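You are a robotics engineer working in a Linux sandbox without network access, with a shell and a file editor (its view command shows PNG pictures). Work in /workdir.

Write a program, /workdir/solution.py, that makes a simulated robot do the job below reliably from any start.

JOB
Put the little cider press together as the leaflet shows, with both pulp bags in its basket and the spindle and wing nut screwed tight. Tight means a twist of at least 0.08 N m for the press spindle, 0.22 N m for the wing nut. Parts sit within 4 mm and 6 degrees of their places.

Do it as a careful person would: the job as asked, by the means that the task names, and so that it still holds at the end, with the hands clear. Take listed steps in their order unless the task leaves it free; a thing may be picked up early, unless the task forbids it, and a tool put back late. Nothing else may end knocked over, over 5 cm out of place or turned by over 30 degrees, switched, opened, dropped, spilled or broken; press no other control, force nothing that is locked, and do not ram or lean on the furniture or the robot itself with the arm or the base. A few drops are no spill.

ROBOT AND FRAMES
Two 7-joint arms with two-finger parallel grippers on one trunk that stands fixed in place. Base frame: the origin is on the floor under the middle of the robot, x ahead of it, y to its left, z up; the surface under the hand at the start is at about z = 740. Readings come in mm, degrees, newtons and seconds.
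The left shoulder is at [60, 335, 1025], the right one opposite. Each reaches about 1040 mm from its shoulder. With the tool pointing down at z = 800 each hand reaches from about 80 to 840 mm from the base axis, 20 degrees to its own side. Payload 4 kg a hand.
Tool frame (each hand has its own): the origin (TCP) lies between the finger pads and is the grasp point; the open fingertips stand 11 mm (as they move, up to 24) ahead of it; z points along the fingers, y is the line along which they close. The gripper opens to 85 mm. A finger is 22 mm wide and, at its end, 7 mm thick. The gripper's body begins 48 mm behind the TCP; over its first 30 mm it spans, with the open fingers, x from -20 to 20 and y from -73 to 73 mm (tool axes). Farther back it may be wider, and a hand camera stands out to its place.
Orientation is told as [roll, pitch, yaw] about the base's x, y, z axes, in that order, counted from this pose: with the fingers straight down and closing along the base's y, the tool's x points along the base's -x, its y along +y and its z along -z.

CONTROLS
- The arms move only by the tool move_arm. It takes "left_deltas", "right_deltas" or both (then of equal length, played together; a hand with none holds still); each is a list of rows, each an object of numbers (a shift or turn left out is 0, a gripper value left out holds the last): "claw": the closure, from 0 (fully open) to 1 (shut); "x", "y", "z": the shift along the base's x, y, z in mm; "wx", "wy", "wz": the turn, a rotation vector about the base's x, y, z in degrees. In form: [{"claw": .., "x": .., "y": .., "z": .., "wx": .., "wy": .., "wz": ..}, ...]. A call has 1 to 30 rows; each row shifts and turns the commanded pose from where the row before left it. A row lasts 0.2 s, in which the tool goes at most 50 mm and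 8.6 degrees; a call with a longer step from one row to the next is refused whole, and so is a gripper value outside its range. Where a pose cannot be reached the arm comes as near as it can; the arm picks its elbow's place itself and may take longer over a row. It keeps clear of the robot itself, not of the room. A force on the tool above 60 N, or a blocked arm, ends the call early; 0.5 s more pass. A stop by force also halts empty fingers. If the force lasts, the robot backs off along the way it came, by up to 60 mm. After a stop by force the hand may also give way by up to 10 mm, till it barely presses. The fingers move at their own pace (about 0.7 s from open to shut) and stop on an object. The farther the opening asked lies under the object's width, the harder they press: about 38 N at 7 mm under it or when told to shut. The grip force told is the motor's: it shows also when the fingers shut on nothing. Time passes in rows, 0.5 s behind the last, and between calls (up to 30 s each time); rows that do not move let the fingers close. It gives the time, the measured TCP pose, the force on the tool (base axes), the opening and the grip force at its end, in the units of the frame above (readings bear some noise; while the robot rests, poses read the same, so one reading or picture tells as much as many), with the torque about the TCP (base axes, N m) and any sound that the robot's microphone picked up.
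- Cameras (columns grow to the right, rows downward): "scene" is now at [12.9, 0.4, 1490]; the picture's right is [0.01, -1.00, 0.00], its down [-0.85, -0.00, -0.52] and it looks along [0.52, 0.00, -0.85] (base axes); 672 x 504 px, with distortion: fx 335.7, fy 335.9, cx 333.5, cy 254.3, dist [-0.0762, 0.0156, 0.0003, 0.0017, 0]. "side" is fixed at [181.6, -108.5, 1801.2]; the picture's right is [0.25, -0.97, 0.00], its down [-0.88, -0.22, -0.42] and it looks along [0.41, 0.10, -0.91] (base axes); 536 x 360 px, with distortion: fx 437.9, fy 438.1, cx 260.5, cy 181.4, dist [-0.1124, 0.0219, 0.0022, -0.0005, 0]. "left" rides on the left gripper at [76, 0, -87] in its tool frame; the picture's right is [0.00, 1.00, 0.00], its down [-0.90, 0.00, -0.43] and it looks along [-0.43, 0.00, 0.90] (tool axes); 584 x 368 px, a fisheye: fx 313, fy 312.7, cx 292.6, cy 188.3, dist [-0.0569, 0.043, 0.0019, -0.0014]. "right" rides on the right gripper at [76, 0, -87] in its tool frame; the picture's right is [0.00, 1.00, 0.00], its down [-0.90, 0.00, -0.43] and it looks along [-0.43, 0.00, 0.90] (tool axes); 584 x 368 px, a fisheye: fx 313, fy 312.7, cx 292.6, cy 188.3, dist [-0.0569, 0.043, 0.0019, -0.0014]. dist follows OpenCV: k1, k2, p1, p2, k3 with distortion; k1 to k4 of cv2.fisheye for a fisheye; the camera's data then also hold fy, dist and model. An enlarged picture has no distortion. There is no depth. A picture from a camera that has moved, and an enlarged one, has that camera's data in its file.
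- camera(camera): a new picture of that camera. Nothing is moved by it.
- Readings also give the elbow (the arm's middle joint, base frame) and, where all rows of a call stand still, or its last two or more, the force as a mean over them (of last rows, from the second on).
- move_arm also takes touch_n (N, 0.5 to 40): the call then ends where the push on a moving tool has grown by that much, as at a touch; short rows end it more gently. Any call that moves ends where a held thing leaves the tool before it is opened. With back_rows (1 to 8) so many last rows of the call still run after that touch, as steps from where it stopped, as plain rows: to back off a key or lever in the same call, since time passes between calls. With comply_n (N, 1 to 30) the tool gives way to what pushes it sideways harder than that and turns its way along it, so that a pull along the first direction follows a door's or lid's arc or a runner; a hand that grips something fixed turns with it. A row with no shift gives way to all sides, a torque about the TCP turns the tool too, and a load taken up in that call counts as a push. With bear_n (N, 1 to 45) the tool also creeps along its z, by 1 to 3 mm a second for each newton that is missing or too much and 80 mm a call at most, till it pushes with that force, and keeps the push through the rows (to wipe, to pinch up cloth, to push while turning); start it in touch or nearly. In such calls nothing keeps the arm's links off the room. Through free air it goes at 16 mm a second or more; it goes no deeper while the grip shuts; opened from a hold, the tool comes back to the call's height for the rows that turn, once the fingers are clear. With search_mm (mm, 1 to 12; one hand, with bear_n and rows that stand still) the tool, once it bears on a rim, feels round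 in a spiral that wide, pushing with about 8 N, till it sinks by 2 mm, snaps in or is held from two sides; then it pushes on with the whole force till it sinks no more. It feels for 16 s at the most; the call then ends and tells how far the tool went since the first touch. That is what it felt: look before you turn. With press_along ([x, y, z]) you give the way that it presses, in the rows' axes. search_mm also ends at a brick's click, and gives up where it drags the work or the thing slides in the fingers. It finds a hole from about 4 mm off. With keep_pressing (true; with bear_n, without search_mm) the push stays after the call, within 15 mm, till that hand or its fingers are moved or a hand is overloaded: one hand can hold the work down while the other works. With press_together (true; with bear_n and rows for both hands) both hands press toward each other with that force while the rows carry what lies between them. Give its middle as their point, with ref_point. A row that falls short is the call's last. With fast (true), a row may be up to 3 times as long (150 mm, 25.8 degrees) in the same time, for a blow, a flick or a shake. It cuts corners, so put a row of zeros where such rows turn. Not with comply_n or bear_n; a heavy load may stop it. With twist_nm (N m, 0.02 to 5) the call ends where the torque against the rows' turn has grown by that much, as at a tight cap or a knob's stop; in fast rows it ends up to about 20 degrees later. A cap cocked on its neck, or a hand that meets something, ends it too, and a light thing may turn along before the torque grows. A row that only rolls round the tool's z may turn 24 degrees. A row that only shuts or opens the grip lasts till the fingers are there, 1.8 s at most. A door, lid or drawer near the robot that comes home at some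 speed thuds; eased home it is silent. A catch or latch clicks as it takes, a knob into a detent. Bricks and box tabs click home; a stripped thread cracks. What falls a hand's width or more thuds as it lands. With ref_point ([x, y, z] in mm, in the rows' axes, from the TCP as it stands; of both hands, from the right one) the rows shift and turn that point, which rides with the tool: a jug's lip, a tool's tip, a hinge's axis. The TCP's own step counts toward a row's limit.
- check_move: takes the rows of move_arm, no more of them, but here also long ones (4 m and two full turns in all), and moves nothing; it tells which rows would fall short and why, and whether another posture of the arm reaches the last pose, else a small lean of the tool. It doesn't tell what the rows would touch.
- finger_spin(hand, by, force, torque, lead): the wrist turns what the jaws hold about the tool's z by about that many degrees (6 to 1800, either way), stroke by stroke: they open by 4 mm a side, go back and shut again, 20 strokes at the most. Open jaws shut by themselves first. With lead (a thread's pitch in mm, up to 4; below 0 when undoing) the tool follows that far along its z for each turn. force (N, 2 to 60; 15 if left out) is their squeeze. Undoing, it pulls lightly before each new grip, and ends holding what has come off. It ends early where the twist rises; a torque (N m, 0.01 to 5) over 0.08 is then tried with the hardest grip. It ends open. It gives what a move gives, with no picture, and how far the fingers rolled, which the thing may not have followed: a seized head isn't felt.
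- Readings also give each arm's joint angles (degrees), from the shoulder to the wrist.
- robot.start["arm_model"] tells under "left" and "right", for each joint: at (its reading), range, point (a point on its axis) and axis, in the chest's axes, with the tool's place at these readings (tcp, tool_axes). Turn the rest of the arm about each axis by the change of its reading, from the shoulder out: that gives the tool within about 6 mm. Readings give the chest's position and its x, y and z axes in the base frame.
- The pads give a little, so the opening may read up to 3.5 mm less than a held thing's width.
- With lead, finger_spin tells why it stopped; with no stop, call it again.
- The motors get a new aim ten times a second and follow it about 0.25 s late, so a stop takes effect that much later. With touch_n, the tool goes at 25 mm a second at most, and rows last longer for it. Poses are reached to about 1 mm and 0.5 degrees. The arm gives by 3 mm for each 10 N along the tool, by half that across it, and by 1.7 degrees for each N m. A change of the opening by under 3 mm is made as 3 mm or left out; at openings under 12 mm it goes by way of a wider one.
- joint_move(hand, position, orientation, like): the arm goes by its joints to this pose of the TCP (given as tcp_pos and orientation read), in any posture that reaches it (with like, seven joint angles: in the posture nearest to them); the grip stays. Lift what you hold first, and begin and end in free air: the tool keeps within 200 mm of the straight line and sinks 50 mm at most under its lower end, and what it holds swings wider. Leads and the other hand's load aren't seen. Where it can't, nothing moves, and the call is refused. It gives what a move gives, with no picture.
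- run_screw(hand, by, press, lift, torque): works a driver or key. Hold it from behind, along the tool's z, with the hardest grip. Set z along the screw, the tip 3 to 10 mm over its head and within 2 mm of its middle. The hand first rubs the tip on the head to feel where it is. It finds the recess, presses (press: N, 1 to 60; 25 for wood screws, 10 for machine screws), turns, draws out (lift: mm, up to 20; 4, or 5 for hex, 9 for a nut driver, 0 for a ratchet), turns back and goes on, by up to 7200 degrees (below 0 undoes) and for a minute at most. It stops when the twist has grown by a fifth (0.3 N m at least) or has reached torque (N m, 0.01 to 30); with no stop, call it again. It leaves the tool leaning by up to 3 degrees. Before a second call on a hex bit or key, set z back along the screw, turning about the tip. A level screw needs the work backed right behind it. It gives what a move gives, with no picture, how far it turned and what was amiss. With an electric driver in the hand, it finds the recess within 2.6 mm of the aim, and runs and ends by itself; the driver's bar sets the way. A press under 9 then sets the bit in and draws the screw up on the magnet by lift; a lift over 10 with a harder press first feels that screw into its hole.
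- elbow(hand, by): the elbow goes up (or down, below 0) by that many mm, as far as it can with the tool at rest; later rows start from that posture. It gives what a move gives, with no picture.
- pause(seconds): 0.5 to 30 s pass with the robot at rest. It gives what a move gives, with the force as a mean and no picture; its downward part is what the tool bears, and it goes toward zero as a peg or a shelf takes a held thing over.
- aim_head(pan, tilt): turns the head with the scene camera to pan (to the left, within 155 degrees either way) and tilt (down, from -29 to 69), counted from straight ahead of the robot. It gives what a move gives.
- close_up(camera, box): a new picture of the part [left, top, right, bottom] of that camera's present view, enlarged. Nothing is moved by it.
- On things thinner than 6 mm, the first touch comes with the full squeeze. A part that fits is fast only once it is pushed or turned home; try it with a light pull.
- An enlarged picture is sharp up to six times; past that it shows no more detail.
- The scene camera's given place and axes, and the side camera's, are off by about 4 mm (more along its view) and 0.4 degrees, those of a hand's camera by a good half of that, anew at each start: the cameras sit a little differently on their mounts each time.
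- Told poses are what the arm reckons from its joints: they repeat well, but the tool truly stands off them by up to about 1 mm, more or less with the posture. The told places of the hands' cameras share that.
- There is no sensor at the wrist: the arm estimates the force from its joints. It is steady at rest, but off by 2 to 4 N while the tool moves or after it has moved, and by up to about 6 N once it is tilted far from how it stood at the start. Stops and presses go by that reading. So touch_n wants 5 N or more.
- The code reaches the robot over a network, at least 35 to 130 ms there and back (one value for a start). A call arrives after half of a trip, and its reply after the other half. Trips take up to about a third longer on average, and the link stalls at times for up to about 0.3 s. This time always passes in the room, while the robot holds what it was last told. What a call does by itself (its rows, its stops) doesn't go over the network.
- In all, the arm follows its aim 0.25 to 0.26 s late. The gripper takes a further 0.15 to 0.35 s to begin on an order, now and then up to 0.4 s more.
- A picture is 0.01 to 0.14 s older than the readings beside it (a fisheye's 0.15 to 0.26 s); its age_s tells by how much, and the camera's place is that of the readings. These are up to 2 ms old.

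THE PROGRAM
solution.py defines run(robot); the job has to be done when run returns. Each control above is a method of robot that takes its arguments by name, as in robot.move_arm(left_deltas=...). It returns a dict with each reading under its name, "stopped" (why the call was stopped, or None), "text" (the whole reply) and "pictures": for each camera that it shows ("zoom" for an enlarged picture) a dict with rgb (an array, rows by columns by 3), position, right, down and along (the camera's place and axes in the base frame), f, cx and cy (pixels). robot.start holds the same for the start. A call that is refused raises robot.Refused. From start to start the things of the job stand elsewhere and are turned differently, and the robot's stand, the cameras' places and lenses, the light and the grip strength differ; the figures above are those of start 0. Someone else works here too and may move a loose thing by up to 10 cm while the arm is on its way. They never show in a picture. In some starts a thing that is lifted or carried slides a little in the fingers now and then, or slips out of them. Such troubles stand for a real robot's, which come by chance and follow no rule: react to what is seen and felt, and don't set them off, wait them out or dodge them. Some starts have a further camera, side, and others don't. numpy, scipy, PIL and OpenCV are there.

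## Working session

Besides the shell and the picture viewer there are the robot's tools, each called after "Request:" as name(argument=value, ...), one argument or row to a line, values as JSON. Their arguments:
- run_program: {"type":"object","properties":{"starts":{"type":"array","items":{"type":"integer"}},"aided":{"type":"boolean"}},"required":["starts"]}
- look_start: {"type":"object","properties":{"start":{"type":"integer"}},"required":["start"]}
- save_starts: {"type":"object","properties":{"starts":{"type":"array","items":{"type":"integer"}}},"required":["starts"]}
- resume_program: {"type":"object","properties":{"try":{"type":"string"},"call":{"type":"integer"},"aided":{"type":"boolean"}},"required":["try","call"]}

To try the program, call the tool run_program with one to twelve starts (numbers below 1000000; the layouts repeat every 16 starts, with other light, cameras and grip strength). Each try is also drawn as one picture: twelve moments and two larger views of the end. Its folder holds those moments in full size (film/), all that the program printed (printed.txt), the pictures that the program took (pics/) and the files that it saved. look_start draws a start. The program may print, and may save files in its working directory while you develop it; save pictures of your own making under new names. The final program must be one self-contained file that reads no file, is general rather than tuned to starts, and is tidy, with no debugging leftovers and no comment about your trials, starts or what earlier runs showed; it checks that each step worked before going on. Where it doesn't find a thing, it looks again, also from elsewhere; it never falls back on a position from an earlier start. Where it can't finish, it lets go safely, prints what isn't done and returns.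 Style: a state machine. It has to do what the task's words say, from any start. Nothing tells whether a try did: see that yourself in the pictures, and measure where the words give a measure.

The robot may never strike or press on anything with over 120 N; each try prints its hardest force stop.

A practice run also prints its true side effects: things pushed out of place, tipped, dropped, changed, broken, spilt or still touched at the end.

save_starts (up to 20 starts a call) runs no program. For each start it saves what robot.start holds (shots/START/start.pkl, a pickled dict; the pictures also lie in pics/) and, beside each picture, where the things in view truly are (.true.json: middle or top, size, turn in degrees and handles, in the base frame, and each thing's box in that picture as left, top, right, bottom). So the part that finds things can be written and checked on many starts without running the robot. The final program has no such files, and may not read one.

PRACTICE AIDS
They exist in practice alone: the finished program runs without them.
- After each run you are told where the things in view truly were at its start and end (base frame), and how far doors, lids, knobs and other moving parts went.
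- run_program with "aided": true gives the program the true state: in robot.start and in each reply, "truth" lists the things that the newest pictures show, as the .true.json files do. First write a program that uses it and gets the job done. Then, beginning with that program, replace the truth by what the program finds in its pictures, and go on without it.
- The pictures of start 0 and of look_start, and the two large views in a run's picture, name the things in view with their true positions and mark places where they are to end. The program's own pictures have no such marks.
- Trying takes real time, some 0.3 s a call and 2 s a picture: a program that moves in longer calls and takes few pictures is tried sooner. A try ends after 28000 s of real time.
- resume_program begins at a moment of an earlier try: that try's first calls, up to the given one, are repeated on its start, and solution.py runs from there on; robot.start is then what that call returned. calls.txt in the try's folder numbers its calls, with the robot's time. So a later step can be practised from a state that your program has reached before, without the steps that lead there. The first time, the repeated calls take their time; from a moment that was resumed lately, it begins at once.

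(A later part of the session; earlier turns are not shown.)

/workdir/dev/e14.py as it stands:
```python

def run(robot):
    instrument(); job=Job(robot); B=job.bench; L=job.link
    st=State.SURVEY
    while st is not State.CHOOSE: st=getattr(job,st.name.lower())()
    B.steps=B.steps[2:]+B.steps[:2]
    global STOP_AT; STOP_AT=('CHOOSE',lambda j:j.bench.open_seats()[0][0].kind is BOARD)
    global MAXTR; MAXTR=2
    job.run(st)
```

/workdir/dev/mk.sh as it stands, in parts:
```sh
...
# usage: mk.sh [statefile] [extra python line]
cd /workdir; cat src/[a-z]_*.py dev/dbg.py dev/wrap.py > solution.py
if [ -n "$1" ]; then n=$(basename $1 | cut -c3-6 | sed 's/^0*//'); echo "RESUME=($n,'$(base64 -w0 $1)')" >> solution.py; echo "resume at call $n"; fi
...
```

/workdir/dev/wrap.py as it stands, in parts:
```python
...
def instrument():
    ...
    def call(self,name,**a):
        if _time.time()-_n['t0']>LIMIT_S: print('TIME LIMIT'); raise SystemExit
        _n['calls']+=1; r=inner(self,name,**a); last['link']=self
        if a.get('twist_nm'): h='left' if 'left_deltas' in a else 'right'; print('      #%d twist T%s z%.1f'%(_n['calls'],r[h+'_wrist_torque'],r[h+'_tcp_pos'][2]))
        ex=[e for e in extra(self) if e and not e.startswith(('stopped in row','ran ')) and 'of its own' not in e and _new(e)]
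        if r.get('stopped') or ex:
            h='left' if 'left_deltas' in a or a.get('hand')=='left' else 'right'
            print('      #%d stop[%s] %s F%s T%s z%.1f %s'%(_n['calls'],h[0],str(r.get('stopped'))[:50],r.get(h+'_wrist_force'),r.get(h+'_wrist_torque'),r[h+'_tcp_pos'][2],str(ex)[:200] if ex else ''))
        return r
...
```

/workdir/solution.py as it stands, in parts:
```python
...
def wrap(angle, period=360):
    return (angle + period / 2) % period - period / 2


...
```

```bash
cd /workdir; sed -n 1,280p src/g_job.py
```

```text
# ---------------------------------------------------------------- the job

SPINDLE_TWIST, NUT_TWIST, LAST_NUT_TWIST, THREAD_LEAD = 0.15, 0.32, 0.45, 2.0
EASY_REACH, LONGEST_PULL, FINGER_TO_PAN_AXIS = 628.0, 46.0, 36.0
MOST_TROUBLES, MOST_STATES = 8, 500


class State(enum.Enum):
    SURVEY = "looks over the table"
    SEEK = "looks for a missing thing with the hands' cameras"
    CALIBRATE = "learns how the cameras sit"
    PULL_PAN = "draws the pan within easy reach"
    FIND_PAN = "takes a close look at the pan"
    CHOOSE = "chooses the next part and the way to take it"
    PICK = "takes the part"
    SET_DOWN = "sets the part down within the builder's reach"
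    SEAT = "puts the part into its seat"
    SCREW_SPINDLE = "screws the spindle tight"
    SCREW_NUT = "screws the wing nut tight"
    CHECK = "looks how the part sits"
    SQUARE_BAG = "pushes the bag straight"
    RECOVER = "gets clear after trouble"
    GIVE_UP = "lets go safely"
    FINISH = "takes the hands away"
    END = "has ended"


class Job:
    """The state machine. Each state is a method that gives the next state."""

    def __init__(self, robot):
        self.link = Link(robot)
        self.arms = [Arm(self.link, name) for name in ("left", "right")]
        self.bench = Bench()
        self.builder = self.helper = self.plan = self.origin = None
        self.scene_shift = np.zeros(3)
        self.pan_is_sure = self.pan_was_sought = self.survey_is_fresh = False
        self.troubles = self.corrections = 0

    def run(self, state=State.SURVEY):
        for count in range(MOST_STATES):
            if state is State.END:
                return
            try:
                state = getattr(self, state.name.lower())()
            except Trouble as trouble:
                print(f"Trouble while the robot {state.value}: {trouble}.")
                state = self.after(trouble, state)
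            if count == MOST_STATES - 10 and state is not State.END:
                state = State.GIVE_UP

    def after(self, trouble, state):
        self.troubles += 1
        for arm in self.arms:
            if arm.load and isinstance(trouble, Lost):
                self.bench.things.remove(arm.load)
                arm.load = None
        if state is State.FINISH:
            return State.END
        if state is State.GIVE_UP:
            return State.FINISH
        return State.RECOVER if self.troubles <= MOST_TROUBLES else State.GIVE_UP

    # ------------------------------------------------------------ moving about

    def travel(self, arm, goal, opening=None):
        """Takes the hand over all things to the goal, slowly wherever it comes near one."""
        for other in self.arms:
            if other is not arm and goal is not arm.home:
                self.park(other)
        opening = arm.opening if opening is None else opening
        legs = self.bench.route(arm, goal, opening)
        if not legs:
            raise Trouble(f"the {arm.name} hand has no free way")
        for leg in legs:
            if leg is legs[1] and abs(opening - arm.opening) > 2:
                arm.set_opening(opening)
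            steps = [(b, min(room_a, room_b) < NEAR) for (a, room_a), (b, room_b) in itertools.pairwise(leg)
                     if norm(a.p - b.p) + a.angle_to(b) > 0.2]
            for near, stretch in itertools.groupby(steps, key=lambda step: step[1]):
                stances = [stance for stance, _ in stretch]
                if not near:
                    arm.move(*stances)
                elif not arm.feel(*stances, force=10):
                    raise Trouble(f"the {arm.name} hand touched something on its way")

    def park(self, arm):
        if norm(arm.pose.p - arm.home.p) > 10:
            self.travel(arm, arm.home)

    def rise(self, arm, by, force=15.0):
        """Lifts the hand slowly."""
        top = arm.goal.p[2] + by
        for _ in range(2):
            if arm.feel(*map(arm.eased, arm.goal.steps(arm.goal.at_height(top), 20, 8)), force=force):
                return
        raise Trouble(f"the {arm.name} hand is held back")

    def let_go(self, arm, carrier=None):
        """Opens the fingers and lifts them over the part."""
        part, pose, arm.load = arm.load, arm.load.pose, None
        part.put(pose, carrier)
        arm.set_opening(arm.grip.opening)
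        self.rise(arm, part.corners[:, 2].max() - arm.pose.p[2] + 30)

    # ------------------------------------------------------------ looking

    def overview(self):
        """A sharp picture of the whole work area from the head."""
        self.link.call("aim_head", pan=0, tilt=52)
        whole = View(self.link.call("camera", camera="scene")["pictures"]["scene"])
        pixels = whole.project([(*corner, self.bench.level + z) for corner in WORK_AREA for z in (0, 130)])
        columns, rows = (np.linspace(pixels[:, i].min(), pixels[:, i].max(), count) for i, count in ((0, 4), (1, 3)))
        view = View(mosaic([self.link.enlarge("scene", whole, np.array([xs, ys]).T + [[-5], [5]])
                            for ys in itertools.pairwise(rows) for xs in itertools.pairwise(columns)]))
        view.frame = view.frame.shifted(self.scene_shift)
        return view

    def look_from_above(self, arm, point, radius, distance, rolls=(60, 130, 200, 270), but=None):
        """A picture of the place round a point, from the first of these rolls that the hand can get to."""
        for roll in rolls:
            stance = arm.facing(point, distance, roll)
            if self.bench.route(arm, stance, arm.opening) and self.bench.room(arm, stance.pose(arm.outline(arm.opening))) > 20:
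                self.travel(arm, stance)
                view = arm.look(around(point, radius), self.bench.screens(but))
                view.screens += [arm.load.body] if arm.load else []
                return view
        return None

    def sight(self, arm, part):
        """Finds out just where the part stands that the hand is over."""
        bench = self.bench
        sought = part.carrier if part.carrier in bench.of(RACK) + bench.of(HOLDER) else part
        if sought.carrier is None:
            looks = bench.looks(sought.kind)
            others = [thing for thing in bench.standing(sought) if thing.carrier is not sought]
            view = arm.look(margin_round(sought.pose(looks.corners), 30))
            yaws = sought.pose.yaw + np.array([0, -10, 10, -20, 20][:5 if looks.period else 1])
            found, score = Search(view, bench.level, others).find(looks, near=sought.pose(looks.middle), yaws=yaws)
            if score < SURE:
                bench.shunned += [(sought.kind, sought.middle)] * (self.survey_is_fresh and self.troubles > 0)
                raise Trouble(f"the {sought.kind.name} is not where it was seen")
            sought.put(found.pose)
        if part.kind is SPINDLE and part.carrier:
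            view = arm.look(margin_round(part.corners, 12), bench.screens(part))
            part.put(fit(view, SPINDLE.shape, part.pose, (0.7, 0.7, 0, 0.7, 0.7, 0), (4, 2, 1))[0], part.carrier)

    def look_at_load(self, arm, pushed=False):
        """Finds out how the part lies in the fingers: it may have slid down, and a push may have tilted it."""
        load = arm.load
        span = margin_round(np.vstack([arm.hold(load.kind.corners) + UP * down for down in (0, 15)]), 12)
        twin = arm.look(arm.pose(span))
        arm.move(arm.eased(arm.goal.shifted(UP * 15 + 2.5 * arm.goal.pose.R[:, 1])))
        view = arm.look(arm.pose(span), self.bench.screens())
        view.twins.append(twin)
        arm.hold = match_load(view, load.kind, arm.hold, pushed)
        load.put(view.tool * arm.hold, arm)

    def look_at_pan(self, arm):
        """Makes sure from beside the load that the pan stands where it did."""
        bench, pan = self.bench, self.bench.pan
        top = max(thing.corners[:, 2].max() for thing in bench.on(pan) + [pan])
        span = np.vstack([around(pan.pose(UP * PAN_FLOOR), 100), around(flat(pan.pose.p) + UP * top, 75)])
        view = arm.look(span, bench.screens(pan) + [arm.load.body])
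        pose, share = fit(view, bench.press(), pan.pose, (2, 2, 0, 0, 0, 1), (2.5, 1.2, 0.7))
        shift = pose.p - pan.pose.p
        if share > 0.48:
            pan.put(pose if arm.load.kind is STAVE else pan.pose.shifted(unit(shift) * max(norm(shift) - 1.2, 0)))
        elif not self.pan_was_sought:
            raise Trouble("the pan is not to be made out where it was")

    def look_at_seated(self, arm, part, place):
        """The pose of a part that the hand has just let go near a place, or None if it does not show there."""
        bench = self.bench
        view = arm.look(margin_round(place(part.kind.corners), 15), bench.screens(part))
        pose, share = match_seated(view, part.kind, place, bench.pan.pose.p)
        if share < 0.6:
            rolls = sorted((60, 130, 200, 270), key=lambda roll: abs(abs(roll - arm.roll(arm.goal)) - 100))
            if view := self.look_from_above(arm, place(part.kind.middle), part.kind.radius + 20, 260, rolls, part):
                pose, share = best([(pose, share), match_seated(view, part.kind, place, bench.pan.pose.p)])
        return pose if share > 0.5 else None

    # ------------------------------------------------------------ states: getting ready

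    def onward(self):
        """The state that follows once the table has been looked at."""
        if not self.bench.pan:
            return State.SEEK
        if not self.builder:
            return State.CALIBRATE
        if not self.pan_is_sure:
            return State.FIND_PAN
        if self.plan and self.plan.arm.load:
            return State.SEAT if self.plan.seat else State.SET_DOWN
        return State.CHOOSE

    def survey(self):
        for arm in self.arms:
            self.park(arm)
        before = self.bench.pan and self.bench.pan.pose
        self.bench.survey(self.overview())
        self.pan_is_sure &= bool(before) and self.bench.pan.pose is before
        self.survey_is_fresh = True
        return self.onward()

    def seek(self):
        bench = self.bench
        kind = bench.open_seats()[0][0].kind if bench.pan else PAN
        source = {STAVE: RACK, SPINDLE: HOLDER}.get(kind, kind)
        kind = source if bench.lacks(source) else kind
        points = [vec(x, y, bench.level) for y in (-90, -350, 170, 430) for x in (720, 450)]
        for point in points:
            arm = min(self.arms, key=lambda arm: norm(point - arm.shoulder))
            view = self.look_from_above(arm, point, 190, 400, (30, 90, 150))
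            if view and bench.discover(Search(view, bench.level, bench.standing()), kind):
                return self.onward()
        bench.shunned.clear()
        raise Trouble(f"no {kind.name} is to be seen")

    def pan_sightings(self, arm, viewpoints):
        """Views of the sockets, each with the pan's pose as it shows there."""
        pan, sightings = self.bench.pan, []
        for distance, rolls in viewpoints:
            view = self.look_from_above(arm, pan.pose(UP * PAN_TOP), 125, distance, rolls, pan)
            pose, share = match_pan(view, SOCKETS, pan.pose, (0, 8, -8)) if view else (None, 0)
            if share > 0.65:
                sightings.append((view, pose))
        if len(sightings) < 0.6 * len(viewpoints):
            raise Trouble("the pan is not where it was seen")
        return sightings

    def touch_pan_floor(self, arm, middle, yaw):
        """Lowers the shut fingers onto the floor between the sockets. Gives the floor's height."""
        stance = arm.stance_for(Stance(flat(middle) + UP * (self.bench.level + PAN_FLOOR + 24), yaw).pose)
        self.travel(arm, arm.eased(stance.shifted(UP * 35)), 0)
        arm.feel(arm.eased(stance.shifted(UP * 6)))
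        if arm.feel(arm.eased(stance.shifted(-UP * 12)), force=6, pace=1.5) or arm.pose.p[2] > stance.p[2] + 10:
            raise Trouble("the pan's floor is not where it seemed")
        return arm.pose(vec(0, 0, 24))[2]

    def calibrate(self):
        bench, seen = self.bench, self.bench.pan.pose
        builder, helper = sorted(self.arms, key=lambda arm: norm((bench.of(RACK) + [bench.pan])[0].pose.p - arm.shoulder))
        sightings = self.pan_sightings(builder, [(260, (40, 70)), (180, (110, 130)), (250, (180, 200)),
                                                 (180, (250, 230)), (230, (320, 290))])
        middle = np.mean([pose.p for _, pose in sightings], 0)
        bench.level = self.touch_pan_floor(builder, middle, bearing(middle - builder.shoulder) + 175) - PAN_FLOOR
        self.rise(builder, 30)
        guess = Pose.at(*middle[:2], bench.level, sightings[0][1].yaw)
        sightings = [(view, pose * Pose.at(yaw=45 * round(wrap(guess.yaw - pose.yaw) / 45))) for view, pose in sightings]
        builder.mount, pose = adjust_mount(sightings, guess, (20, 20, 0, 0, 0, 10))
        pose = face_spout([view for view, _ in sightings], pose)
        shift = flat(pose.p - seen.p)
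        if norm(shift) > 25:
            raise Trouble("the pan has been moved")
        self.scene_shift = self.scene_shift + shift
        bench.overview.frame = bench.overview.frame.shifted(shift)
        for thing in bench.on(None):
            thing.put(thing.pose.shifted(pose.p - seen.p))
        bench.pan.put(pose)
        sightings = self.pan_sightings(helper, [(270, (30, 60)), (200, (100, 70)), (240, (190, 150))])
        helper.mount, _ = adjust_mount(sightings, pose, (0.5, 0.5, 0.3, 0, 0, 0.2))
        self.builder, self.helper, self.pan_is_sure = builder, helper, True
        return State.PULL_PAN

    def pull_pan(self):
        bench, arm, pan = self.bench, self.builder, self.bench.pan
        span = flat(arm.shoulder - pan.pose.p)
        distance = min(norm(span) - EASY_REACH, LONGEST_PULL)
        if distance < 4:
            return State.CHOOSE
        ways = [heading(bearing(span) + angle) for angle in (0, 15, -15, 30, -30)]
        way = max(ways, key=lambda way: min(bench.room(arm, pan.pose.shifted(way * distance)(PAN.skin), pan), 15))
        self.touch_pan_floor(arm, pan.pose.p, bearing(way))
        self.rise(arm, 4)
        start, target = arm.goal, pan.pose.shifted(way * distance)
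        for _ in range(4):
            short = (target.p - arm.pose(vec(0, 0, 20))) @ way + FINGER_TO_PAN_AXIS
```

```bash
cd /workdir; sed -n 281,560p src/g_job.py
```

```text
            if short > 1.5:
                arm.feel(arm.goal.shifted(way * short), force=40, pace=2)
        pulled = max((arm.pose(vec(0, 0, 20)) - pan.pose.p) @ way - FINGER_TO_PAN_AXIS, 0)
        pan.put(pan.pose.shifted(way * pulled))
        arm.feel(arm.eased(start.shifted(way * (pulled + 15))), force=40)
        self.rise(arm, 35)
        return State.FIND_PAN

    def find_pan(self):
        pan = self.bench.pan
        arms = sorted((self.builder, self.helper), key=lambda arm: bool(arm.load))
        for arm, rolls in itertools.product(arms, ((130, 60), (270, 200))):
            view = self.look_from_above(arm, pan.pose(UP * PAN_TOP), 125, 330 + 130 * bool(arm.load), rolls, pan)
            pose, share = match_pan(view, self.bench.press(), pan.pose) if view else (None, 0)
            if share > 0.52:
                if norm(pose.p - pan.pose.p) > 2 or abs(wrap(pose.yaw - pan.pose.yaw)) > 1.5:
                    pan.put(pose)
                self.pan_is_sure = self.pan_was_sought = True
                return self.onward()
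        raise Trouble("the pan is not where it was seen")

    # ------------------------------------------------------------ states: fetching a part

    def choose(self):
        bench, builder = self.bench, self.builder
        if not bench.open_seats():
            return State.FINISH
        seat = max(bench.open_seats()[0], key=lambda seat: norm(bench.pan.pose(seat.pose.p) - builder.shoulder))
        parts = bench.spare(seat.kind)
        if not parts:
            return State.SEEK if self.survey_is_fresh else State.SURVEY
        self.plan = (direct_plan(bench, builder, parts, seat) or relay_plan(bench, self.arms, builder, parts, seat)
                     or clearing_plan(bench, builder, self.helper))
        if not self.plan:
            raise Trouble(f"no hand can take the {seat.kind.name}")
        return State.PICK

    def pick(self):
        plan = self.plan
        arm, part, grip, before = plan.arm, plan.part, plan.grip, plan.pick
        self.travel(arm, plan.over(45), grip.opening)
        self.sight(arm, part)
        if norm(plan.pick.p - before.p) > 12 or plan.pick.angle_to(before) > 10:
            return State.CHOOSE
        self.survey_is_fresh = self.pan_was_sought = False
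        arm.settle(plan.over(30), 0.8)
        if grip.gap < 3 and arm.feel(plan.over(14)):
            arm.settle(plan.over(14), 0.3)
        if not arm.feel(plan.over(0), plan.pick):
            raise Trouble(f"the fingers met something beside the {part.kind.name}")
        arm.set_opening(0)
        if abs(arm.opening - grip.width) > 4:
            arm.set_opening(grip.opening)
            self.bench.things.remove(part)
            raise Trouble(f"the fingers did not get the {part.kind.name}")
        self.origin = part.pose
        arm.load, arm.grip, arm.hold = part, grip, grip.centred(arm.pose.inverse() * part.pose)
        part.put(arm.pose * arm.hold, arm)
        self.rise(arm, part.kind.lift, force=30)
        return State.SEAT if plan.seat else State.SET_DOWN

    def lay(self, arm, pose):
        """Takes the load to a pose and lowers it till it touches. Gives how high above the pose it then is."""
        def holding(rise):
            return arm.eased(arm.stance_for(pose.shifted(UP * rise) * arm.load.local.inverse()))

        self.travel(arm, holding(arm.load.kind.lift + 5))
        self.look_at_load(arm)
        arm.feel(holding(4), force=7)
        arm.feel(holding(-4), force=5, pace=2)
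        return arm.load.pose.p[2] - pose.p[2]

    def set_down(self):
        arm, part, goal = self.plan.arm, self.plan.part, self.plan.goal
        if self.lay(arm, goal) > 4:
            self.bench.shunned.append((None, goal(part.kind.middle)))
            self.rise(arm, 20)
            self.lay(arm, self.origin)
            self.let_go(arm)
            raise Trouble(f"something lies where the {part.kind.name} was to go")
        self.let_go(arm)
        part.put(goal)
        return State.CHOOSE

    # ------------------------------------------------------------ states: putting it together

    def over_seat(self, rise, aside=(0, 0, 0)):
        """The stance that holds the load so far above its seat."""
        arm, pose = self.plan.arm, self.bench.pan.pose * self.plan.goal.shifted(UP * rise + aside)
        return arm.eased(arm.stance_for(pose * arm.load.local.inverse()))

    def offset(self):
        """From the seat to the part."""
        return self.plan.part.pose.p - self.bench.pan.pose(self.plan.goal.p)

    def aim(self, pushed):
        """Brings the load right over its seat."""
        arm, seat = self.plan.arm, self.plan.seat
        self.look_at_load(arm, pushed)
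        self.look_at_pan(arm)
        if not arm.feel(self.over_seat(seat.hover, seat.aside), self.over_seat(seat.hover)):
            raise Trouble(f"the {seat.kind.name} met something over its seat")
        arm.settle(self.over_seat(seat.hover), 0.3)

    def lower(self, force):
        """Lowers the load into its seat, feeling round if it stays on a rim. Gives whether it got there."""
        arm, seat = self.plan.arm, self.plan.seat
        highest = seat.release + (9 if seat.kind is STAVE else 4.5)
        if seat.kind is SPINDLE:
            beside = 12 * unit(flat(arm.shoulder - arm.pose.p))
            arm.feel(self.over_seat(seat.release + 8, beside), force=6)
            arm.feel(self.over_seat(seat.release - 8, beside), force=6, pace=1.5)
            highest = self.offset()[2] - 1.2
            self.rise(arm, 5)
            arm.settle(self.over_seat(highest + 5), 0.3)
        stances = [self.over_seat(rise) for rise in np.linspace(self.offset()[2], seat.release + 3, 4)[1:]]
        if arm.feel(*stances, force=6):
            arm.feel(self.over_seat(seat.release - 7 * (seat.kind is not BAG)), force=6, pace=1.5)
        if self.offset()[2] > highest:
            arm.bear(force, search_mm=3)
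        return self.offset()[2] <= highest

    def seat(self):
        arm, seat = self.plan.arm, self.plan.seat
        self.travel(arm, self.over_seat(seat.hover + 10, seat.aside))
        for force in (10, 16, 25):
            self.aim(pushed=force > 10)
            if self.lower(force):
                break
            self.rise(arm, seat.hover + 5 - self.offset()[2], force=30)
        else:
            raise Trouble(f"the {seat.kind.name} does not go into its seat")
        if seat.kind in (SPINDLE, NUT):
            return State.SCREW_SPINDLE if seat.kind is SPINDLE else State.SCREW_NUT
        if seat.kind is STAVE:
            arm.bear(force)
        self.let_go(arm, self.bench.pan)
        return State.CHECK

    def screw_spindle(self):
        arm, spindle = self.plan.arm, self.plan.part
        spindle.put(self.bench.pan.pose * self.plan.goal, self.bench.pan)
        arm.load = None
        for _ in range(7):
            reply = self.link.call("finger_spin", hand=arm.name, by=720, force=20, torque=SPINDLE_TWIST, lead=THREAD_LEAD)
            arm.goal = arm.stance
            if reply["stopped"]:
                break
        self.rise(arm, 45)
        if "twist" not in (reply["stopped"] or ""):
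            raise Trouble("the spindle does not get tight")
        return State.CHECK

    def turn_nut(self, arm):
        """One stroke, as far as the wrist rolls, and slow near the washer. Gives whether the nut is tight.

        The twist is read with some noise, so a stop counts only if a slower try at a higher twist stops too.
        """
        roll = arm.roll(arm.stance)
        angle = min(roll - 60 if arm.side > 0 else 286 - roll, 232)
        pace = 8.0 if self.offset()[2] > 3 else 3.0
        if arm.play([{"wz": -pace}] * max(int(angle / pace), 1), bear_n=7, twist_nm=NUT_TWIST) or self.offset()[2] > 8:
            return False
        return not arm.play([{"wz": -1.5}] * 30, twist_nm=LAST_NUT_TWIST) and "torque" in self.link.readings["stopped"]

    def take_nut_again(self, arm):
        """Rolls the wrist back by half a turn if it can, and grips the hub between the wings."""
        nut, pan = self.plan.part, self.bench.pan
        back = Stance(arm.goal.p, arm.goal.yaw + 180)
        if 35 < arm.roll(back) < 310:
            arm.move(back)
            nut.put(nut.pose * Pose.at(yaw=180), pan)
        pose = self.look_at_seated(arm, nut, nut.pose)
        if not pose:
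            raise Trouble("the wing nut is not to be seen on the spindle")
        nut.put(Pose.at(*pose.p, pose.yaw), pan)
        stance = arm.stance_for(nut.pose * self.plan.grip.tool)
        over = stance.at_height(arm.goal.p[2])
        arm.move(arm.eased(over))
        arm.settle(arm.eased(over))
        if not arm.feel(stance):
            raise Trouble("the fingers met the wing nut")
        arm.set_opening(0)
        nut.put(nut.pose, arm)
        arm.load = nut

    def screw_nut(self):
        arm, nut = self.plan.arm, self.plan.part
        for _ in range(40):
            if not arm.load:
                self.take_nut_again(arm)
            tight = self.turn_nut(arm)
            self.let_go(arm, self.bench.pan)
            if tight:
                self.plan.goal = nut.local
                return State.CHECK
        raise Trouble("the wing nut does not get tight")

    def check(self):
        bench, plan = self.bench, self.plan
        arm, part, seat = plan.arm, plan.part, plan.seat
        place = bench.pan.pose * plan.goal
        part.put(place, bench.pan)
        arm.move(arm.eased(arm.goal.shifted(UP * 35)))
        pose = self.look_at_seated(arm, part, place)
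        if not pose:
            bench.things.remove(part)
            raise Trouble(f"the {part.kind.name} is not in its seat")
        error = place.inverse() * pose
        if part.kind in (BAG, BOARD, BLOCK):
            part.put(Pose.at(*pose.p[:2], place.p[2], pose.yaw), bench.pan)
            if (abs(error.yaw) > 4.5 or norm(flat(error.p)) > 3.5 and part.kind is not BAG) and self.corrections < 3:
                self.corrections += 1
                return State.SQUARE_BAG if part.kind is BAG else State.CHOOSE
        part.seat, self.troubles, self.corrections = seat, 0, 0
        return State.CHOOSE if any(seat.kind is step[0].kind for step in bench.open_seats()) else State.SURVEY

    def square_bag(self):
        """One finger of the open hand pushes back the end of the bag's flat side that stands out."""
        arm, bag, opening = self.plan.arm, self.plan.part, 76
        place = self.bench.pan.pose * self.plan.goal
        error = place.inverse() * bag.pose
        end = np.sign(error.yaw)
        start = error((BAG_FLAT, 35 * end, 0))[0] - 3

        def pad_at(x, height):
            stances = [arm.stance_for(place * grip.tool) for grip in both_ways((x + opening / 2, 31 * end, height), 90, opening)]
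            return arm.eased(min(stances, key=lambda stance: strain(arm, stance)))

        self.travel(arm, pad_at(start, BAG_HEIGHT + 75), opening)
        arm.feel(pad_at(start, BAG_HEIGHT + 10))
        arm.settle(pad_at(start, BAG_HEIGHT + 10))
        arm.feel(pad_at(start, BAG_HEIGHT - 22), force=6, pace=3)
        arm.feel(arm.goal.shifted(place.R[:, 0] * (BAG_FLAT + self.corrections - start)), force=8, pace=1.5)
        arm.feel(arm.goal.shifted(-4 * place.R[:, 0]), force=8, pace=1.5)
        self.rise(arm, 60)
        return State.CHECK

    # ------------------------------------------------------------ states: trouble and the end

    def recover(self):
        self.pan_is_sure = False
        for arm in self.arms:
            arm.goal = arm.stance
            if norm(arm.pose.p - arm.home.p) > 10:
                arm.feel(arm.eased(arm.goal.shifted(UP * 30)), force=25)
        return State.SURVEY

    def give_up(self):
        for arm in self.arms:
            if arm.load:
                self.lay(arm, self.origin)
                self.let_go(arm)
        return State.FINISH

    def finish(self):
        missing = [seat.kind.name for step in self.bench.open_seats() for seat in step]
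        print("Not done: " + ", ".join(missing) + "." if missing else "The press is put together.")
        for arm in self.arms:
            self.park(arm)
        return State.END


def run(robot):
    Job(robot).run()
```

```bash
cd /workdir; python3 - <<'E'
s=open('dev/wrap.py').read()
s=s.replace("r.get(h+'_wrist_torque'),r[h+'_tcp_pos'][2],str(ex)","r.get(h+'_wrist_torque'),self.readings[h+'_tcp_pos'][2],str(ex)")
open('dev/wrap.py','w').write(s)
E
cat dev/dbg.py; cat src/[a-z]_*.py dev/dbg.py dev/wrap.py dev/e14.py > solution.py; python3 -c "import solution"; cat dev/fake.py; cat /tmp/r7.py
```

```text
import pickle as _pk
def ps(p): return '(%.1f %.1f %.1f yaw %.1f tilt %.1f)'%(*p.p,p.yaw,p.tilt)
def rnd(x,n=1): return np.round(np.array(x,float),n).tolist()
def draw(view,prisms,pose,im=None,col=(0,255,0)):
    if im is None: im=view.rgb[:,:,::-1].copy()
    P,_,_,_=contour(prisms,pose,view.eye); P=pose(P); P=P[view.shows(P)]
    for u in view.project(P): cv2.circle(im,tuple(np.round(u*16).astype(int)),12,col,-1,cv2.LINE_AA,4)
    return im
def keep(name,view,*bodies):
    im=view.rgb[:,:,::-1].copy()
    for (pr,po),c in zip(bodies,[(0,255,0),(255,255,0),(255,0,255),(0,255,255)]*9): draw(view,pr,po,im,c)
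    cv2.imwrite(name+'.png',im)
    d=dict(view.__dict__); d['cache']={}
    def enc(x):
        if isinstance(x,Pose): return ('P',x.p,x.R)
        if isinstance(x,Prism): return ('Q',x.__dict__)
        if isinstance(x,View): return ('V',{k:enc(v) for k,v in dict(x.__dict__,cache={}).items()})
        if isinstance(x,(list,tuple)): return [enc(y) for y in x]
        return x
    _pk.dump(({k:enc(v) for k,v in d.items()},enc(bodies)),open(name+'.vw','wb'))
def tr(link,name,near):
    t=[t for t in link.readings.get('truth',[]) if name in t['name']]
    if not t: return None
    t=min(t,key=lambda t:np.linalg.norm(np.array(t['centre'])-near)); return t['centre'],t['yaw'],t['tilt']
def extra(link): return [l for l in link.readings['text'].split('\n') if not l.startswith(('left_','right_','chest','head','t:','left joints','right joints'))]
def watchdog(cpu_seconds=60):
    """Ends a practice run whose program computes that long without calling the robot."""
    import threading,time,os,sys,traceback
    main=threading.get_ident(); state={'t':time.process_time()}
    def loop():
        while True:
            time.sleep(5)
            if time.process_time()-state['t']>cpu_seconds:
                print('WATCHDOG',''.join(traceback.format_stack(sys._current_frames()[main])),flush=True)
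                import ctypes; ctypes.pythonapi.PyThreadState_SetAsyncExc(ctypes.c_ulong(main),ctypes.py_object(SystemExit)); time.sleep(10); os._exit(3)
    threading.Thread(target=loop,daemon=True).start()
    inner=Link.call
    def call(self,name,**a):
        state['t']=time.process_time()
        return inner(self,name,**a)
    Link.call=call
"""Kinematic stand-in: checks the planner on the 16 layouts."""
exec(open('/workdir/dev/vis.py').read())
import time
EXTRA={0:((666,169),(537,-332),(858,-354)),1:((618,327),(663,-168),(446,-276)),2:((715,219),(753,-228),(490,-100)),3:((621,275),(687,33),(457,-155)),5:((558,311),(632,-194),(330,-100)),6:((664,313),(745,-251),(605,-238)),7:((670,222),(600,-130),(561,-256)),9:((670,218),(588,-106),(446,-38)),10:((623,316),(539,1),(615,-259)),11:((725,364),(704,-140),(736,-5)),14:((716,203),(839,-357),(586,-330)),15:((674,315),(761,-85),(757,-233)),
 4:((570,300),(680,-200),(480,-220)),8:((667,266),(650,-380),(640,-60)),12:((610,350),(560,-300),(400,-200)),13:((660,230),(600,-350),(720,-80))}
class Fake:
    class Refused(Exception): pass
    def __init__(s,st):
        s.start=st; s.r=dict(st); s.t=0; s.calls=0
    def move_arm(s,left_deltas=None,right_deltas=None,**o):
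        h='left' if left_deltas else 'right'; rows=left_deltas or right_deltas; r=s.r; s.calls+=1
        assert 1<=len(rows)<=30
        p=np.array(r[h+'_tcp_pos'],float); R=Rotation.from_euler('xyz',r[h+'_orientation'],degrees=True).as_matrix(); stop=None
        for row in rows:
            d=vec(*[row.get(k,0) for k in 'xyz']); w=vec(*[row.get(k,0) for k in ('wx','wy','wz')])
            assert norm(d)<=50 and norm(w)<=8.6,row
            p=p+d; R=turn(w)@R; s.t+=max(.2,norm(d)/25*('touch_n' in o))
            if 'claw' in row:
                op=float(np.interp(row['claw'],[0,.25,.5,.7,.85,1],[85.2,64.3,42.4,25.2,12.4,0])); s.t+=.8
                r[h+'_opening']=op if op>1 or not J.plan else J.plan.grip.width
            if 'touch_n' in o and J.floor(h,p,R): stop='touch'; break
        if 'twist_nm' in o: stop='twist'; p[2]-=17
        s.t+=.6
        r[h+'_tcp_pos']=p; r[h+'_orientation']=Rotation.from_matrix(R).as_euler('xyz',degrees=True)
        A=J.arms[h=='right']; pose=Pose(p,R@TOOL_DOWN); w=A.wrist(pose); r[h+'_elbow']=(w+A.shoulder)/2+UP*200
        ja=list(r[h+'_joint angles']); ja[6]=180-A.roll(A.stance_for(pose)); r[h+'_joint angles']=ja
        return dict(r,stopped=stop)
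    def finger_spin(s,**o): return dict(s.r,stopped='twist')
class J2(Job):
    def floor(s,h,p,R):
        A=s.arms[h=='right']; pose=Pose(p,R@TOOL_DOWN)
        if not A.load: return s.st in('calibrate','pull_pan') and pose(vec(0,0,24))[2]<776
        foot=(pose*A.load.local).p
        if s.st=='seat' and A.load.kind is not BAG:
            sp=s.bench.pan.pose(s.plan.goal.p); return norm(flat(foot-sp))<15 and foot[2]<sp[2]+s.plan.seat.release+3*(norm(flat(foot-sp))>6)
        return s.st=='set_down' and foot[2]<740
    def survey(s):
        for a in s.arms: s.park(a)
        return s.onward()
    def pan_sightings(s,arm,vp):
        print('   views',arm.name,[bool(s.look_from_above(arm,s.bench.pan.pose(vec(0,0,54)),125,d,r)) for d,r in vp])
    def calibrate(s):
        s.pan_sightings(s.arms[0],[(260,(40,70)),(180,(110,130)),(250,(180,200)),(180,(250,230)),(230,(320,290))])
        s.touch_pan_floor(s.arms[0],s.bench.pan.pose.p,bearing(s.bench.pan.pose.p-s.arms[0].shoulder)+175); s.rise(s.arms[0],30)
        s.pan_sightings(s.arms[1],[(270,(30,60)),(200,(100,70)),(240,(190,150))]); s.builder=s.arms[0]; s.pan_is_sure=True; return State.PULL_PAN
    def sight(s,*a): pass
    def look_at_load(s,*a): pass
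    def look_at_pan(s,*a): pass
class V:
    screens=[]
    def clutter(s,sp,r): return np.zeros(len(sp))
Arm.look=lambda s,*a: V()
match_pan=lambda v,sh,p,*a:(p,1.)
match_seated=lambda v,k,p,a:(p*Pose.at(yaw=-8*(k is BAG and J.nudges==0)),1.)
fit=lambda v,sh,p,*a,**k:(p,1.)
for n in map(int,sys.argv[1:]):
    T=truth(n); R=Fake(load(f'/workdir/shots/{n}/start.pkl')); J=J2(R); B=J.bench; B.overview=V()
    for k,p in T:
        if k!='stave': B.add(dict(pan=PAN,hoop=HOOP,bag=BAG,board=BOARD,block=BLOCK)[k],p)
    c=np.mean([p.p for k,p in T if k=='stave'],0); B.add(RACK,Pose.at(c[0],c[1],740))
    for k,p in zip((HOLDER,NUT,WASHER),EXTRA[n]): B.add(k,Pose.at(*p,740,n*37*(k is NUT)))
    B.area=cv2.convexHull(np.vstack([t.corners[:,:2] for t in B.things]).astype(np.float32))[:,0]
    B.add(LEAFLET,Pose.at(c[0]+340,c[1]-250,740)*LEAFLET.rest)
    st=State.SURVEY; log=[]; t0=time.time(); print('layout',n)
    for i in range(200):
        if st is State.END: break
        J.st=st.name.lower()
        try: nx=getattr(J,J.st)()
        except Trouble as e: print('  TROUBLE',J.st,e,J.plan and J.plan.part.kind.name); break
        if st is State.CHOOSE and nx is State.PICK and J.plan.part.kind is not STAVE:
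            P=J.plan; log.append('%s:%s%s c%.1f'%(P.part.kind.name[-5:],P.arm.name[0],'' if P.seat else '>(%.0f,%.0f) lean%.0f'%(*P.goal.p[:2],norm(P.pick.lean)),P.cost))
        st=nx
    print('  ',' | '.join(log)); print('   robot %.0fs calls %d cpu %.0fs'%(R.t,R.calls,time.time()-t0),flush=True)
exec(open('/workdir/dev/vis.py').read())
import time
j=state(states('029_start62','CHOOSE')[-1]); b=j.bench
b.overview=loadvw('runs/029_start62/v0431_survey.vw')[0]
seat=b.open_seats()[0][0]; bl,he=j.arms
for k in range(5):
    t=time.time(); parts=b.spare(BAG)
    p=direct_plan(b,bl,parts,seat) or relay_plan(b,j.arms,bl,parts,seat) or clearing_plan(b,bl,he)
    print(p and (p.arm.name,p.part.kind.name,ps(p.part.pose),ps(p.goal),bool(p.seat),p.grip),time.time()-t)
    if not p or p.seat: break
    p.part.put(p.goal)
```

Request:
run_program(
  starts=[16,19,23,27,33,36],
  aided=true,
)

```text
start 16: the program ran to its end; ended at 453 s after 181 calls; force stops 0; side effects: none; picture: runs/033_start16/film.png
truly, at the start (base frame, mm): cider press pan middle [533.0, -9.0, 767.0], turned -172.0 degrees; oak stave middle [466.0, 335.0, 805.0], turned -90.0 degrees; oak stave middle [466.0, 285.0, 805.0], turned -90.0 degrees; oak stave middle [466.0, 235.0, 805.0], turned -90.0 degrees; oak stave middle [466.0, 185.0, 805.0], turned -90.0 degrees; oak stave middle [521.0, 335.0, 805.0], turned -90.0 degrees; oak stave middle [521.0, 285.0, 805.0], turned -90.0 degrees; oak stave middle [521.0, 235.0, 805.0], turned -90.0 degrees; oak stave middle [521.0, 185.0, 805.0], turned -90.0 degrees; basket hoop middle [703.0, 282.0, 749.0], turned 2.0 degrees; pulp bag middle [735.0, -206.0, 792.0], turned -134.0 degrees; half round board middle [675.0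, -489.0, 753.0], turned -102.0 degrees; pressing block middle [785.0, -353.0, 752.0], turned 101.0 degrees; pulp bag middle [732.0, -28.0, 792.0], turned -151.0 degrees; half round board middle [452.0, -209.0, 753.0], turned -155.0 degrees; pressing block middle [600.0, -198.0, 752.0], turned 102.0 degrees
truly, at the end (base frame, mm): cider press pan middle [533.0, -9.0, 767.0], turned -172.0 degrees; oak stave middle [466.0, 335.0, 805.0], turned -90.0 degrees; oak stave middle [466.0, 285.0, 805.0], turned -90.0 degrees; oak stave middle [466.0, 235.0, 805.0], turned -90.0 degrees; oak stave middle [466.0, 185.0, 805.0], turned -90.0 degrees; oak stave middle [521.0, 335.0, 805.0], turned -90.0 degrees; oak stave middle [521.0, 285.0, 805.0], turned -90.0 degrees; oak stave middle [521.0, 235.0, 805.0], turned -90.0 degrees; oak stave middle [521.0, 185.0, 805.0], turned -90.0 degrees; basket hoop middle [703.0, 282.0, 749.0], turned 2.0 degrees; pulp bag middle [735.0, -206.0, 792.0], turned -134.0 degrees; half round board middle [675.0, -489.0, 753.0], turned -102.0 degrees; pressing block middle [785.0, -353.0, 752.0], turned 101.0 degrees; pulp bag middle [559.0, -15.0, 828.0], turned 8.0 degrees; half round board middle [452.0, -209.0, 753.0], turned -155.0 degrees; pressing block middle [700.0, 280.0, 752.0], turned 90.0 degrees
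#156 Trouble while the robot chooses the next part and the way to take it: no hand can take the pulp bag.
#169 Trouble while the robot chooses the next part and the way to take it: no hand can take the pulp bag.
#181 Trouble while the robot chooses the next part and the way to take it: no hand can take the pulp bag.

start 19: the program ran to its end; ended at 479 s after 194 calls; force stops 0; side effects: none; picture: runs/033_start19/film.png
truly, at the start (base frame, mm): cider press pan middle [501.0, 102.0, 767.0], turned 165.0 degrees; oak stave middle [415.0, 435.0, 805.0], turned -90.0 degrees; oak stave middle [415.0, 385.0, 805.0], turned -90.0 degrees; oak stave middle [415.0, 335.0, 805.0], turned -90.0 degrees; oak stave middle [415.0, 285.0, 805.0], turned -90.0 degrees; oak stave middle [470.0, 435.0, 805.0], turned -90.0 degrees; oak stave middle [470.0, 385.0, 805.0], turned -90.0 degrees; oak stave middle [470.0, 335.0, 805.0], turned -90.0 degrees; oak stave middle [470.0, 285.0, 805.0], turned -90.0 degrees; basket hoop middle [626.0, 478.0, 749.0], turned 7.0 degrees; pulp bag middle [783.0, -140.0, 792.0], turned 146.0 degrees; half round board middle [421.0, -377.0, 753.0], turned 80.0 degrees; pressing block middle [693.0, -288.0, 752.0], turned 68.0 degrees; pulp bag middle [649.0, -117.0, 792.0], turned -29.0 degrees; half round board middle [470.0, -273.0, 753.0], turned -135.0 degrees; pressing block middle [598.0, -300.0, 752.0], turned -55.0 degrees
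truly, at the end (base frame, mm): cider press pan middle [501.0, 102.0, 767.0], turned 165.0 degrees; oak stave middle [415.0, 435.0, 805.0], turned -90.0 degrees; oak stave middle [415.0, 385.0, 805.0], turned -90.0 degrees; oak stave middle [415.0, 335.0, 805.0], turned -90.0 degrees; oak stave middle [415.0, 285.0, 805.0], turned -90.0 degrees; oak stave middle [470.0, 435.0, 805.0], turned -90.0 degrees; oak stave middle [470.0, 385.0, 805.0], turned -90.0 degrees; oak stave middle [470.0, 335.0, 805.0], turned -90.0 degrees; oak stave middle [470.0, 285.0, 805.0], turned -90.0 degrees; basket hoop middle [626.0, 478.0, 749.0], turned 7.0 degrees; pulp bag middle [474.0, 96.0, 828.0], turned 166.0 degrees; half round board middle [421.0, -377.0, 753.0], turned 80.0 degrees; pressing block middle [693.0, -288.0, 752.0], turned 68.0 degrees; pulp bag middle [522.0, 83.0, 828.0], turned -15.0 degrees; half round board middle [470.0, -273.0, 753.0], turned -135.0 degrees; pressing block middle [598.0, -300.0, 752.0], turned -55.0 degrees

start 23: the program ran to its end; ended at 555 s after 232 calls; force stops 0; side effects: none; picture: runs/033_start23/film.png
truly, at the start (base frame, mm): cider press pan middle [671.0, 78.0, 767.0], turned 1.0 degrees; oak stave middle [466.0, 385.0, 805.0], turned -90.0 degrees; oak stave middle [466.0, 335.0, 805.0], turned -90.0 degrees; oak stave middle [466.0, 285.0, 805.0], turned -90.0 degrees; oak stave middle [466.0, 235.0, 805.0], turned -90.0 degrees; oak stave middle [521.0, 385.0, 805.0], turned -90.0 degrees; oak stave middle [521.0, 335.0, 805.0], turned -90.0 degrees; oak stave middle [521.0, 285.0, 805.0], turned -90.0 degrees; oak stave middle [521.0, 235.0, 805.0], turned -90.0 degrees; basket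 hoop middle [658.0, 348.0, 749.0], turned 27.0 degrees; pulp bag middle [726.0, -123.0, 792.0], turned 116.0 degrees; half round board middle [484.0, -154.0, 753.0], turned -1.0 degrees; pressing block middle [656.0, -400.0, 752.0], turned 132.0 degrees; pulp bag middle [464.0, -335.0, 792.0], turned -176.0 degrees; half round board middle [464.0, -23.0, 753.0], turned 166.0 degrees; pressing block middle [715.0, -268.0, 752.0], turned 123.0 degrees
truly, at the end (base frame, mm): cider press pan middle [642.0, 74.0, 767.0], turned 2.0 degrees; oak stave middle [466.0, 385.0, 805.0], turned -90.0 degrees; oak stave middle [466.0, 335.0, 805.0], turned -90.0 degrees; oak stave middle [466.0, 285.0, 805.0], turned -90.0 degrees; oak stave middle [466.0, 235.0, 805.0], turned -90.0 degrees; oak stave middle [521.0, 385.0, 805.0], turned -90.0 degrees; oak stave middle [521.0, 335.0, 805.0], turned -90.0 degrees; oak stave middle [521.0, 285.0, 805.0], turned -90.0 degrees; oak stave middle [521.0, 235.0, 805.0], turned -90.0 degrees; basket hoop middle [658.0, 348.0, 749.0], turned 27.0 degrees; pulp bag middle [616.0, 87.0, 828.0], turned -178.0 degrees; half round board middle [484.0, -154.0, 753.0], turned -1.0 degrees; pressing block middle [656.0, -400.0, 752.0], turned 132.0 degrees; pulp bag middle [667.0, 86.0, 828.0], turned -4.0 degrees; half round board middle [464.0, -23.0, 753.0], turned 166.0 degrees; pressing block middle [715.0, -268.0, 752.0], turned 123.0 degrees

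start 27: the program ran to its end; ended at 450 s after 177 calls; force stops 0; side effects: none; picture: runs/033_start27/film.png
truly, at the start (base frame, mm): cider press pan middle [610.0, 199.0, 767.0], turned 115.0 degrees; oak stave middle [515.0, 535.0, 805.0], turned -90.0 degrees; oak stave middle [515.0, 485.0, 805.0], turned -90.0 degrees; oak stave middle [515.0, 435.0, 805.0], turned -90.0 degrees; oak stave middle [515.0, 385.0, 805.0], turned -90.0 degrees; oak stave middle [570.0, 535.0, 805.0], turned -90.0 degrees; oak stave middle [570.0, 485.0, 805.0], turned -90.0 degrees; oak stave middle [570.0, 435.0, 805.0], turned -90.0 degrees; oak stave middle [570.0, 385.0, 805.0], turned -90.0 degrees; basket hoop middle [735.0, 487.0, 749.0], turned -167.0 degrees; pulp bag middle [799.0, 138.0, 792.0], turned -145.0 degrees; half round board middle [471.0, -2.0, 753.0], turned 152.0 degrees; pressing block middle [466.0, -162.0, 752.0], turned 30.0 degrees; pulp bag middle [576.0, -37.0, 792.0], turned -117.0 degrees; half round board middle [511.0, -298.0, 753.0], turned -54.0 degrees; pressing block middle [709.0, -231.0, 752.0], turned 84.0 degrees
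truly, at the end (base frame, mm): cider press pan middle [610.0, 199.0, 767.0], turned 114.0 degrees; oak stave middle [515.0, 535.0, 805.0], turned -90.0 degrees; oak stave middle [515.0, 485.0, 805.0], turned -90.0 degrees; oak stave middle [515.0, 435.0, 805.0], turned -90.0 degrees; oak stave middle [515.0, 385.0, 805.0], turned -90.0 degrees; oak stave middle [570.0, 535.0, 805.0], turned -90.0 degrees; oak stave middle [570.0, 485.0, 805.0], turned -90.0 degrees; oak stave middle [570.0, 435.0, 805.0], turned -90.0 degrees; oak stave middle [570.0, 385.0, 805.0], turned -90.0 degrees; basket hoop middle [735.0, 487.0, 749.0], turned -167.0 degrees; pulp bag middle [588.0, 216.0, 828.0], turned 115.0 degrees; half round board middle [471.0, -2.0, 753.0], turned 152.0 degrees; pressing block middle [466.0, -162.0, 752.0], turned 30.0 degrees; pulp bag middle [607.0, 170.0, 828.0], turned -68.0 degrees; half round board middle [511.0, -298.0, 753.0], turned -54.0 degrees; pressing block middle [709.0, -231.0, 752.0], turned 84.0 degrees

start 33: the program ran to its end; ended at 442 s after 173 calls; force stops 0; side effects: none; picture: runs/033_start33/film.png
truly, at the start (base frame, mm): cider press pan middle [501.0, 170.0, 767.0], turned -92.0 degrees; oak stave middle [415.0, 485.0, 805.0], turned -90.0 degrees; oak stave middle [415.0, 435.0, 805.0], turned -90.0 degrees; oak stave middle [415.0, 385.0, 805.0], turned -90.0 degrees; oak stave middle [415.0, 335.0, 805.0], turned -90.0 degrees; oak stave middle [470.0, 485.0, 805.0], turned -90.0 degrees; oak stave middle [470.0, 435.0, 805.0], turned -90.0 degrees; oak stave middle [470.0, 385.0, 805.0], turned -90.0 degrees; oak stave middle [470.0, 335.0, 805.0], turned -90.0 degrees;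 basket hoop middle [658.0, 445.0, 749.0], turned 171.0 degrees; pulp bag middle [662.0, 91.0, 792.0], turned 8.0 degrees; half round board middle [597.0, -297.0, 753.0], turned 49.0 degrees; pressing block middle [448.0, -201.0, 752.0], turned 91.0 degrees; pulp bag middle [638.0, -57.0, 792.0], turned 150.0 degrees; half round board middle [501.0, 18.0, 753.0], turned -79.0 degrees; pressing block middle [402.0, -11.0, 752.0], turned 76.0 degrees
truly, at the end (base frame, mm): cider press pan middle [501.0, 170.0, 767.0], turned -92.0 degrees; oak stave middle [415.0, 485.0, 805.0], turned -90.0 degrees; oak stave middle [415.0, 435.0, 805.0], turned -90.0 degrees; oak stave middle [415.0, 385.0, 805.0], turned -90.0 degrees; oak stave middle [415.0, 335.0, 805.0], turned -90.0 degrees; oak stave middle [470.0, 485.0, 805.0], turned -90.0 degrees; oak stave middle [470.0, 435.0, 805.0], turned -90.0 degrees; oak stave middle [470.0, 385.0, 805.0], turned -90.0 degrees; oak stave middle [470.0, 335.0, 805.0], turned -90.0 degrees; basket hoop middle [658.0, 445.0, 749.0], turned 171.0 degrees; pulp bag middle [513.0, 145.0, 828.0], turned -91.0 degrees; half round board middle [597.0, -297.0, 753.0], turned 49.0 degrees; pressing block middle [448.0, -201.0, 752.0], turned 91.0 degrees; pulp bag middle [514.0, 195.0, 828.0], turned 88.0 degrees; half round board middle [501.0, 18.0, 753.0], turned -79.0 degrees; pressing block middle [402.0, -11.0, 752.0], turned 76.0 degrees

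start 36: the program ran to its end; ended at 448 s after 176 calls; force stops 0; side effects: none; picture: runs/033_start36/film.png
truly, at the start (base frame, mm): cider press pan middle [517.0, 124.0, 767.0], turned -175.0 degrees; oak stave middle [366.0, 435.0, 805.0], turned -90.0 degrees; oak stave middle [366.0, 385.0, 805.0], turned -90.0 degrees; oak stave middle [366.0, 335.0, 805.0], turned -90.0 degrees; oak stave middle [366.0, 285.0, 805.0], turned -90.0 degrees; oak stave middle [421.0, 435.0, 805.0], turned -90.0 degrees; oak stave middle [421.0, 385.0, 805.0], turned -90.0 degrees; oak stave middle [421.0, 335.0, 805.0], turned -90.0 degrees; oak stave middle [421.0, 285.0, 805.0], turned -90.0 degrees; basket hoop middle [641.0, 461.0, 749.0], turned 65.0 degrees; pulp bag middle [536.0, -80.0, 792.0], turned -20.0 degrees; half round board middle [339.0, -59.0, 753.0], turned -92.0 degrees; pressing block middle [365.0, 34.0, 752.0], turned 87.0 degrees; pulp bag middle [629.0, -382.0, 792.0], turned -69.0 degrees; half round board middle [357.0, -177.0, 753.0], turned -92.0 degrees; pressing block middle [491.0, -371.0, 752.0], turned -5.0 degrees
truly, at the end (base frame, mm): cider press pan middle [517.0, 124.0, 767.0], turned -175.0 degrees; oak stave middle [366.0, 435.0, 805.0], turned -90.0 degrees; oak stave middle [366.0, 385.0, 805.0], turned -90.0 degrees; oak stave middle [366.0, 335.0, 805.0], turned -90.0 degrees; oak stave middle [366.0, 285.0, 805.0], turned -90.0 degrees; oak stave middle [421.0, 435.0, 805.0], turned -90.0 degrees; oak stave middle [421.0, 385.0, 805.0], turned -90.0 degrees; oak stave middle [421.0, 335.0, 805.0], turned -90.0 degrees; oak stave middle [421.0, 285.0, 805.0], turned -90.0 degrees; basket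 hoop middle [641.0, 461.0, 749.0], turned 65.0 degrees; pulp bag middle [543.0, 113.0, 828.0], turned 4.0 degrees; half round board middle [339.0, -59.0, 753.0], turned -92.0 degrees; pressing block middle [365.0, 34.0, 752.0], turned 87.0 degrees; pulp bag middle [494.0, 108.0, 828.0], turned -176.0 degrees; half round board middle [357.0, -177.0, 753.0], turned -92.0 degrees; pressing block middle [491.0, -371.0, 752.0], turned -5.0 degrees
```

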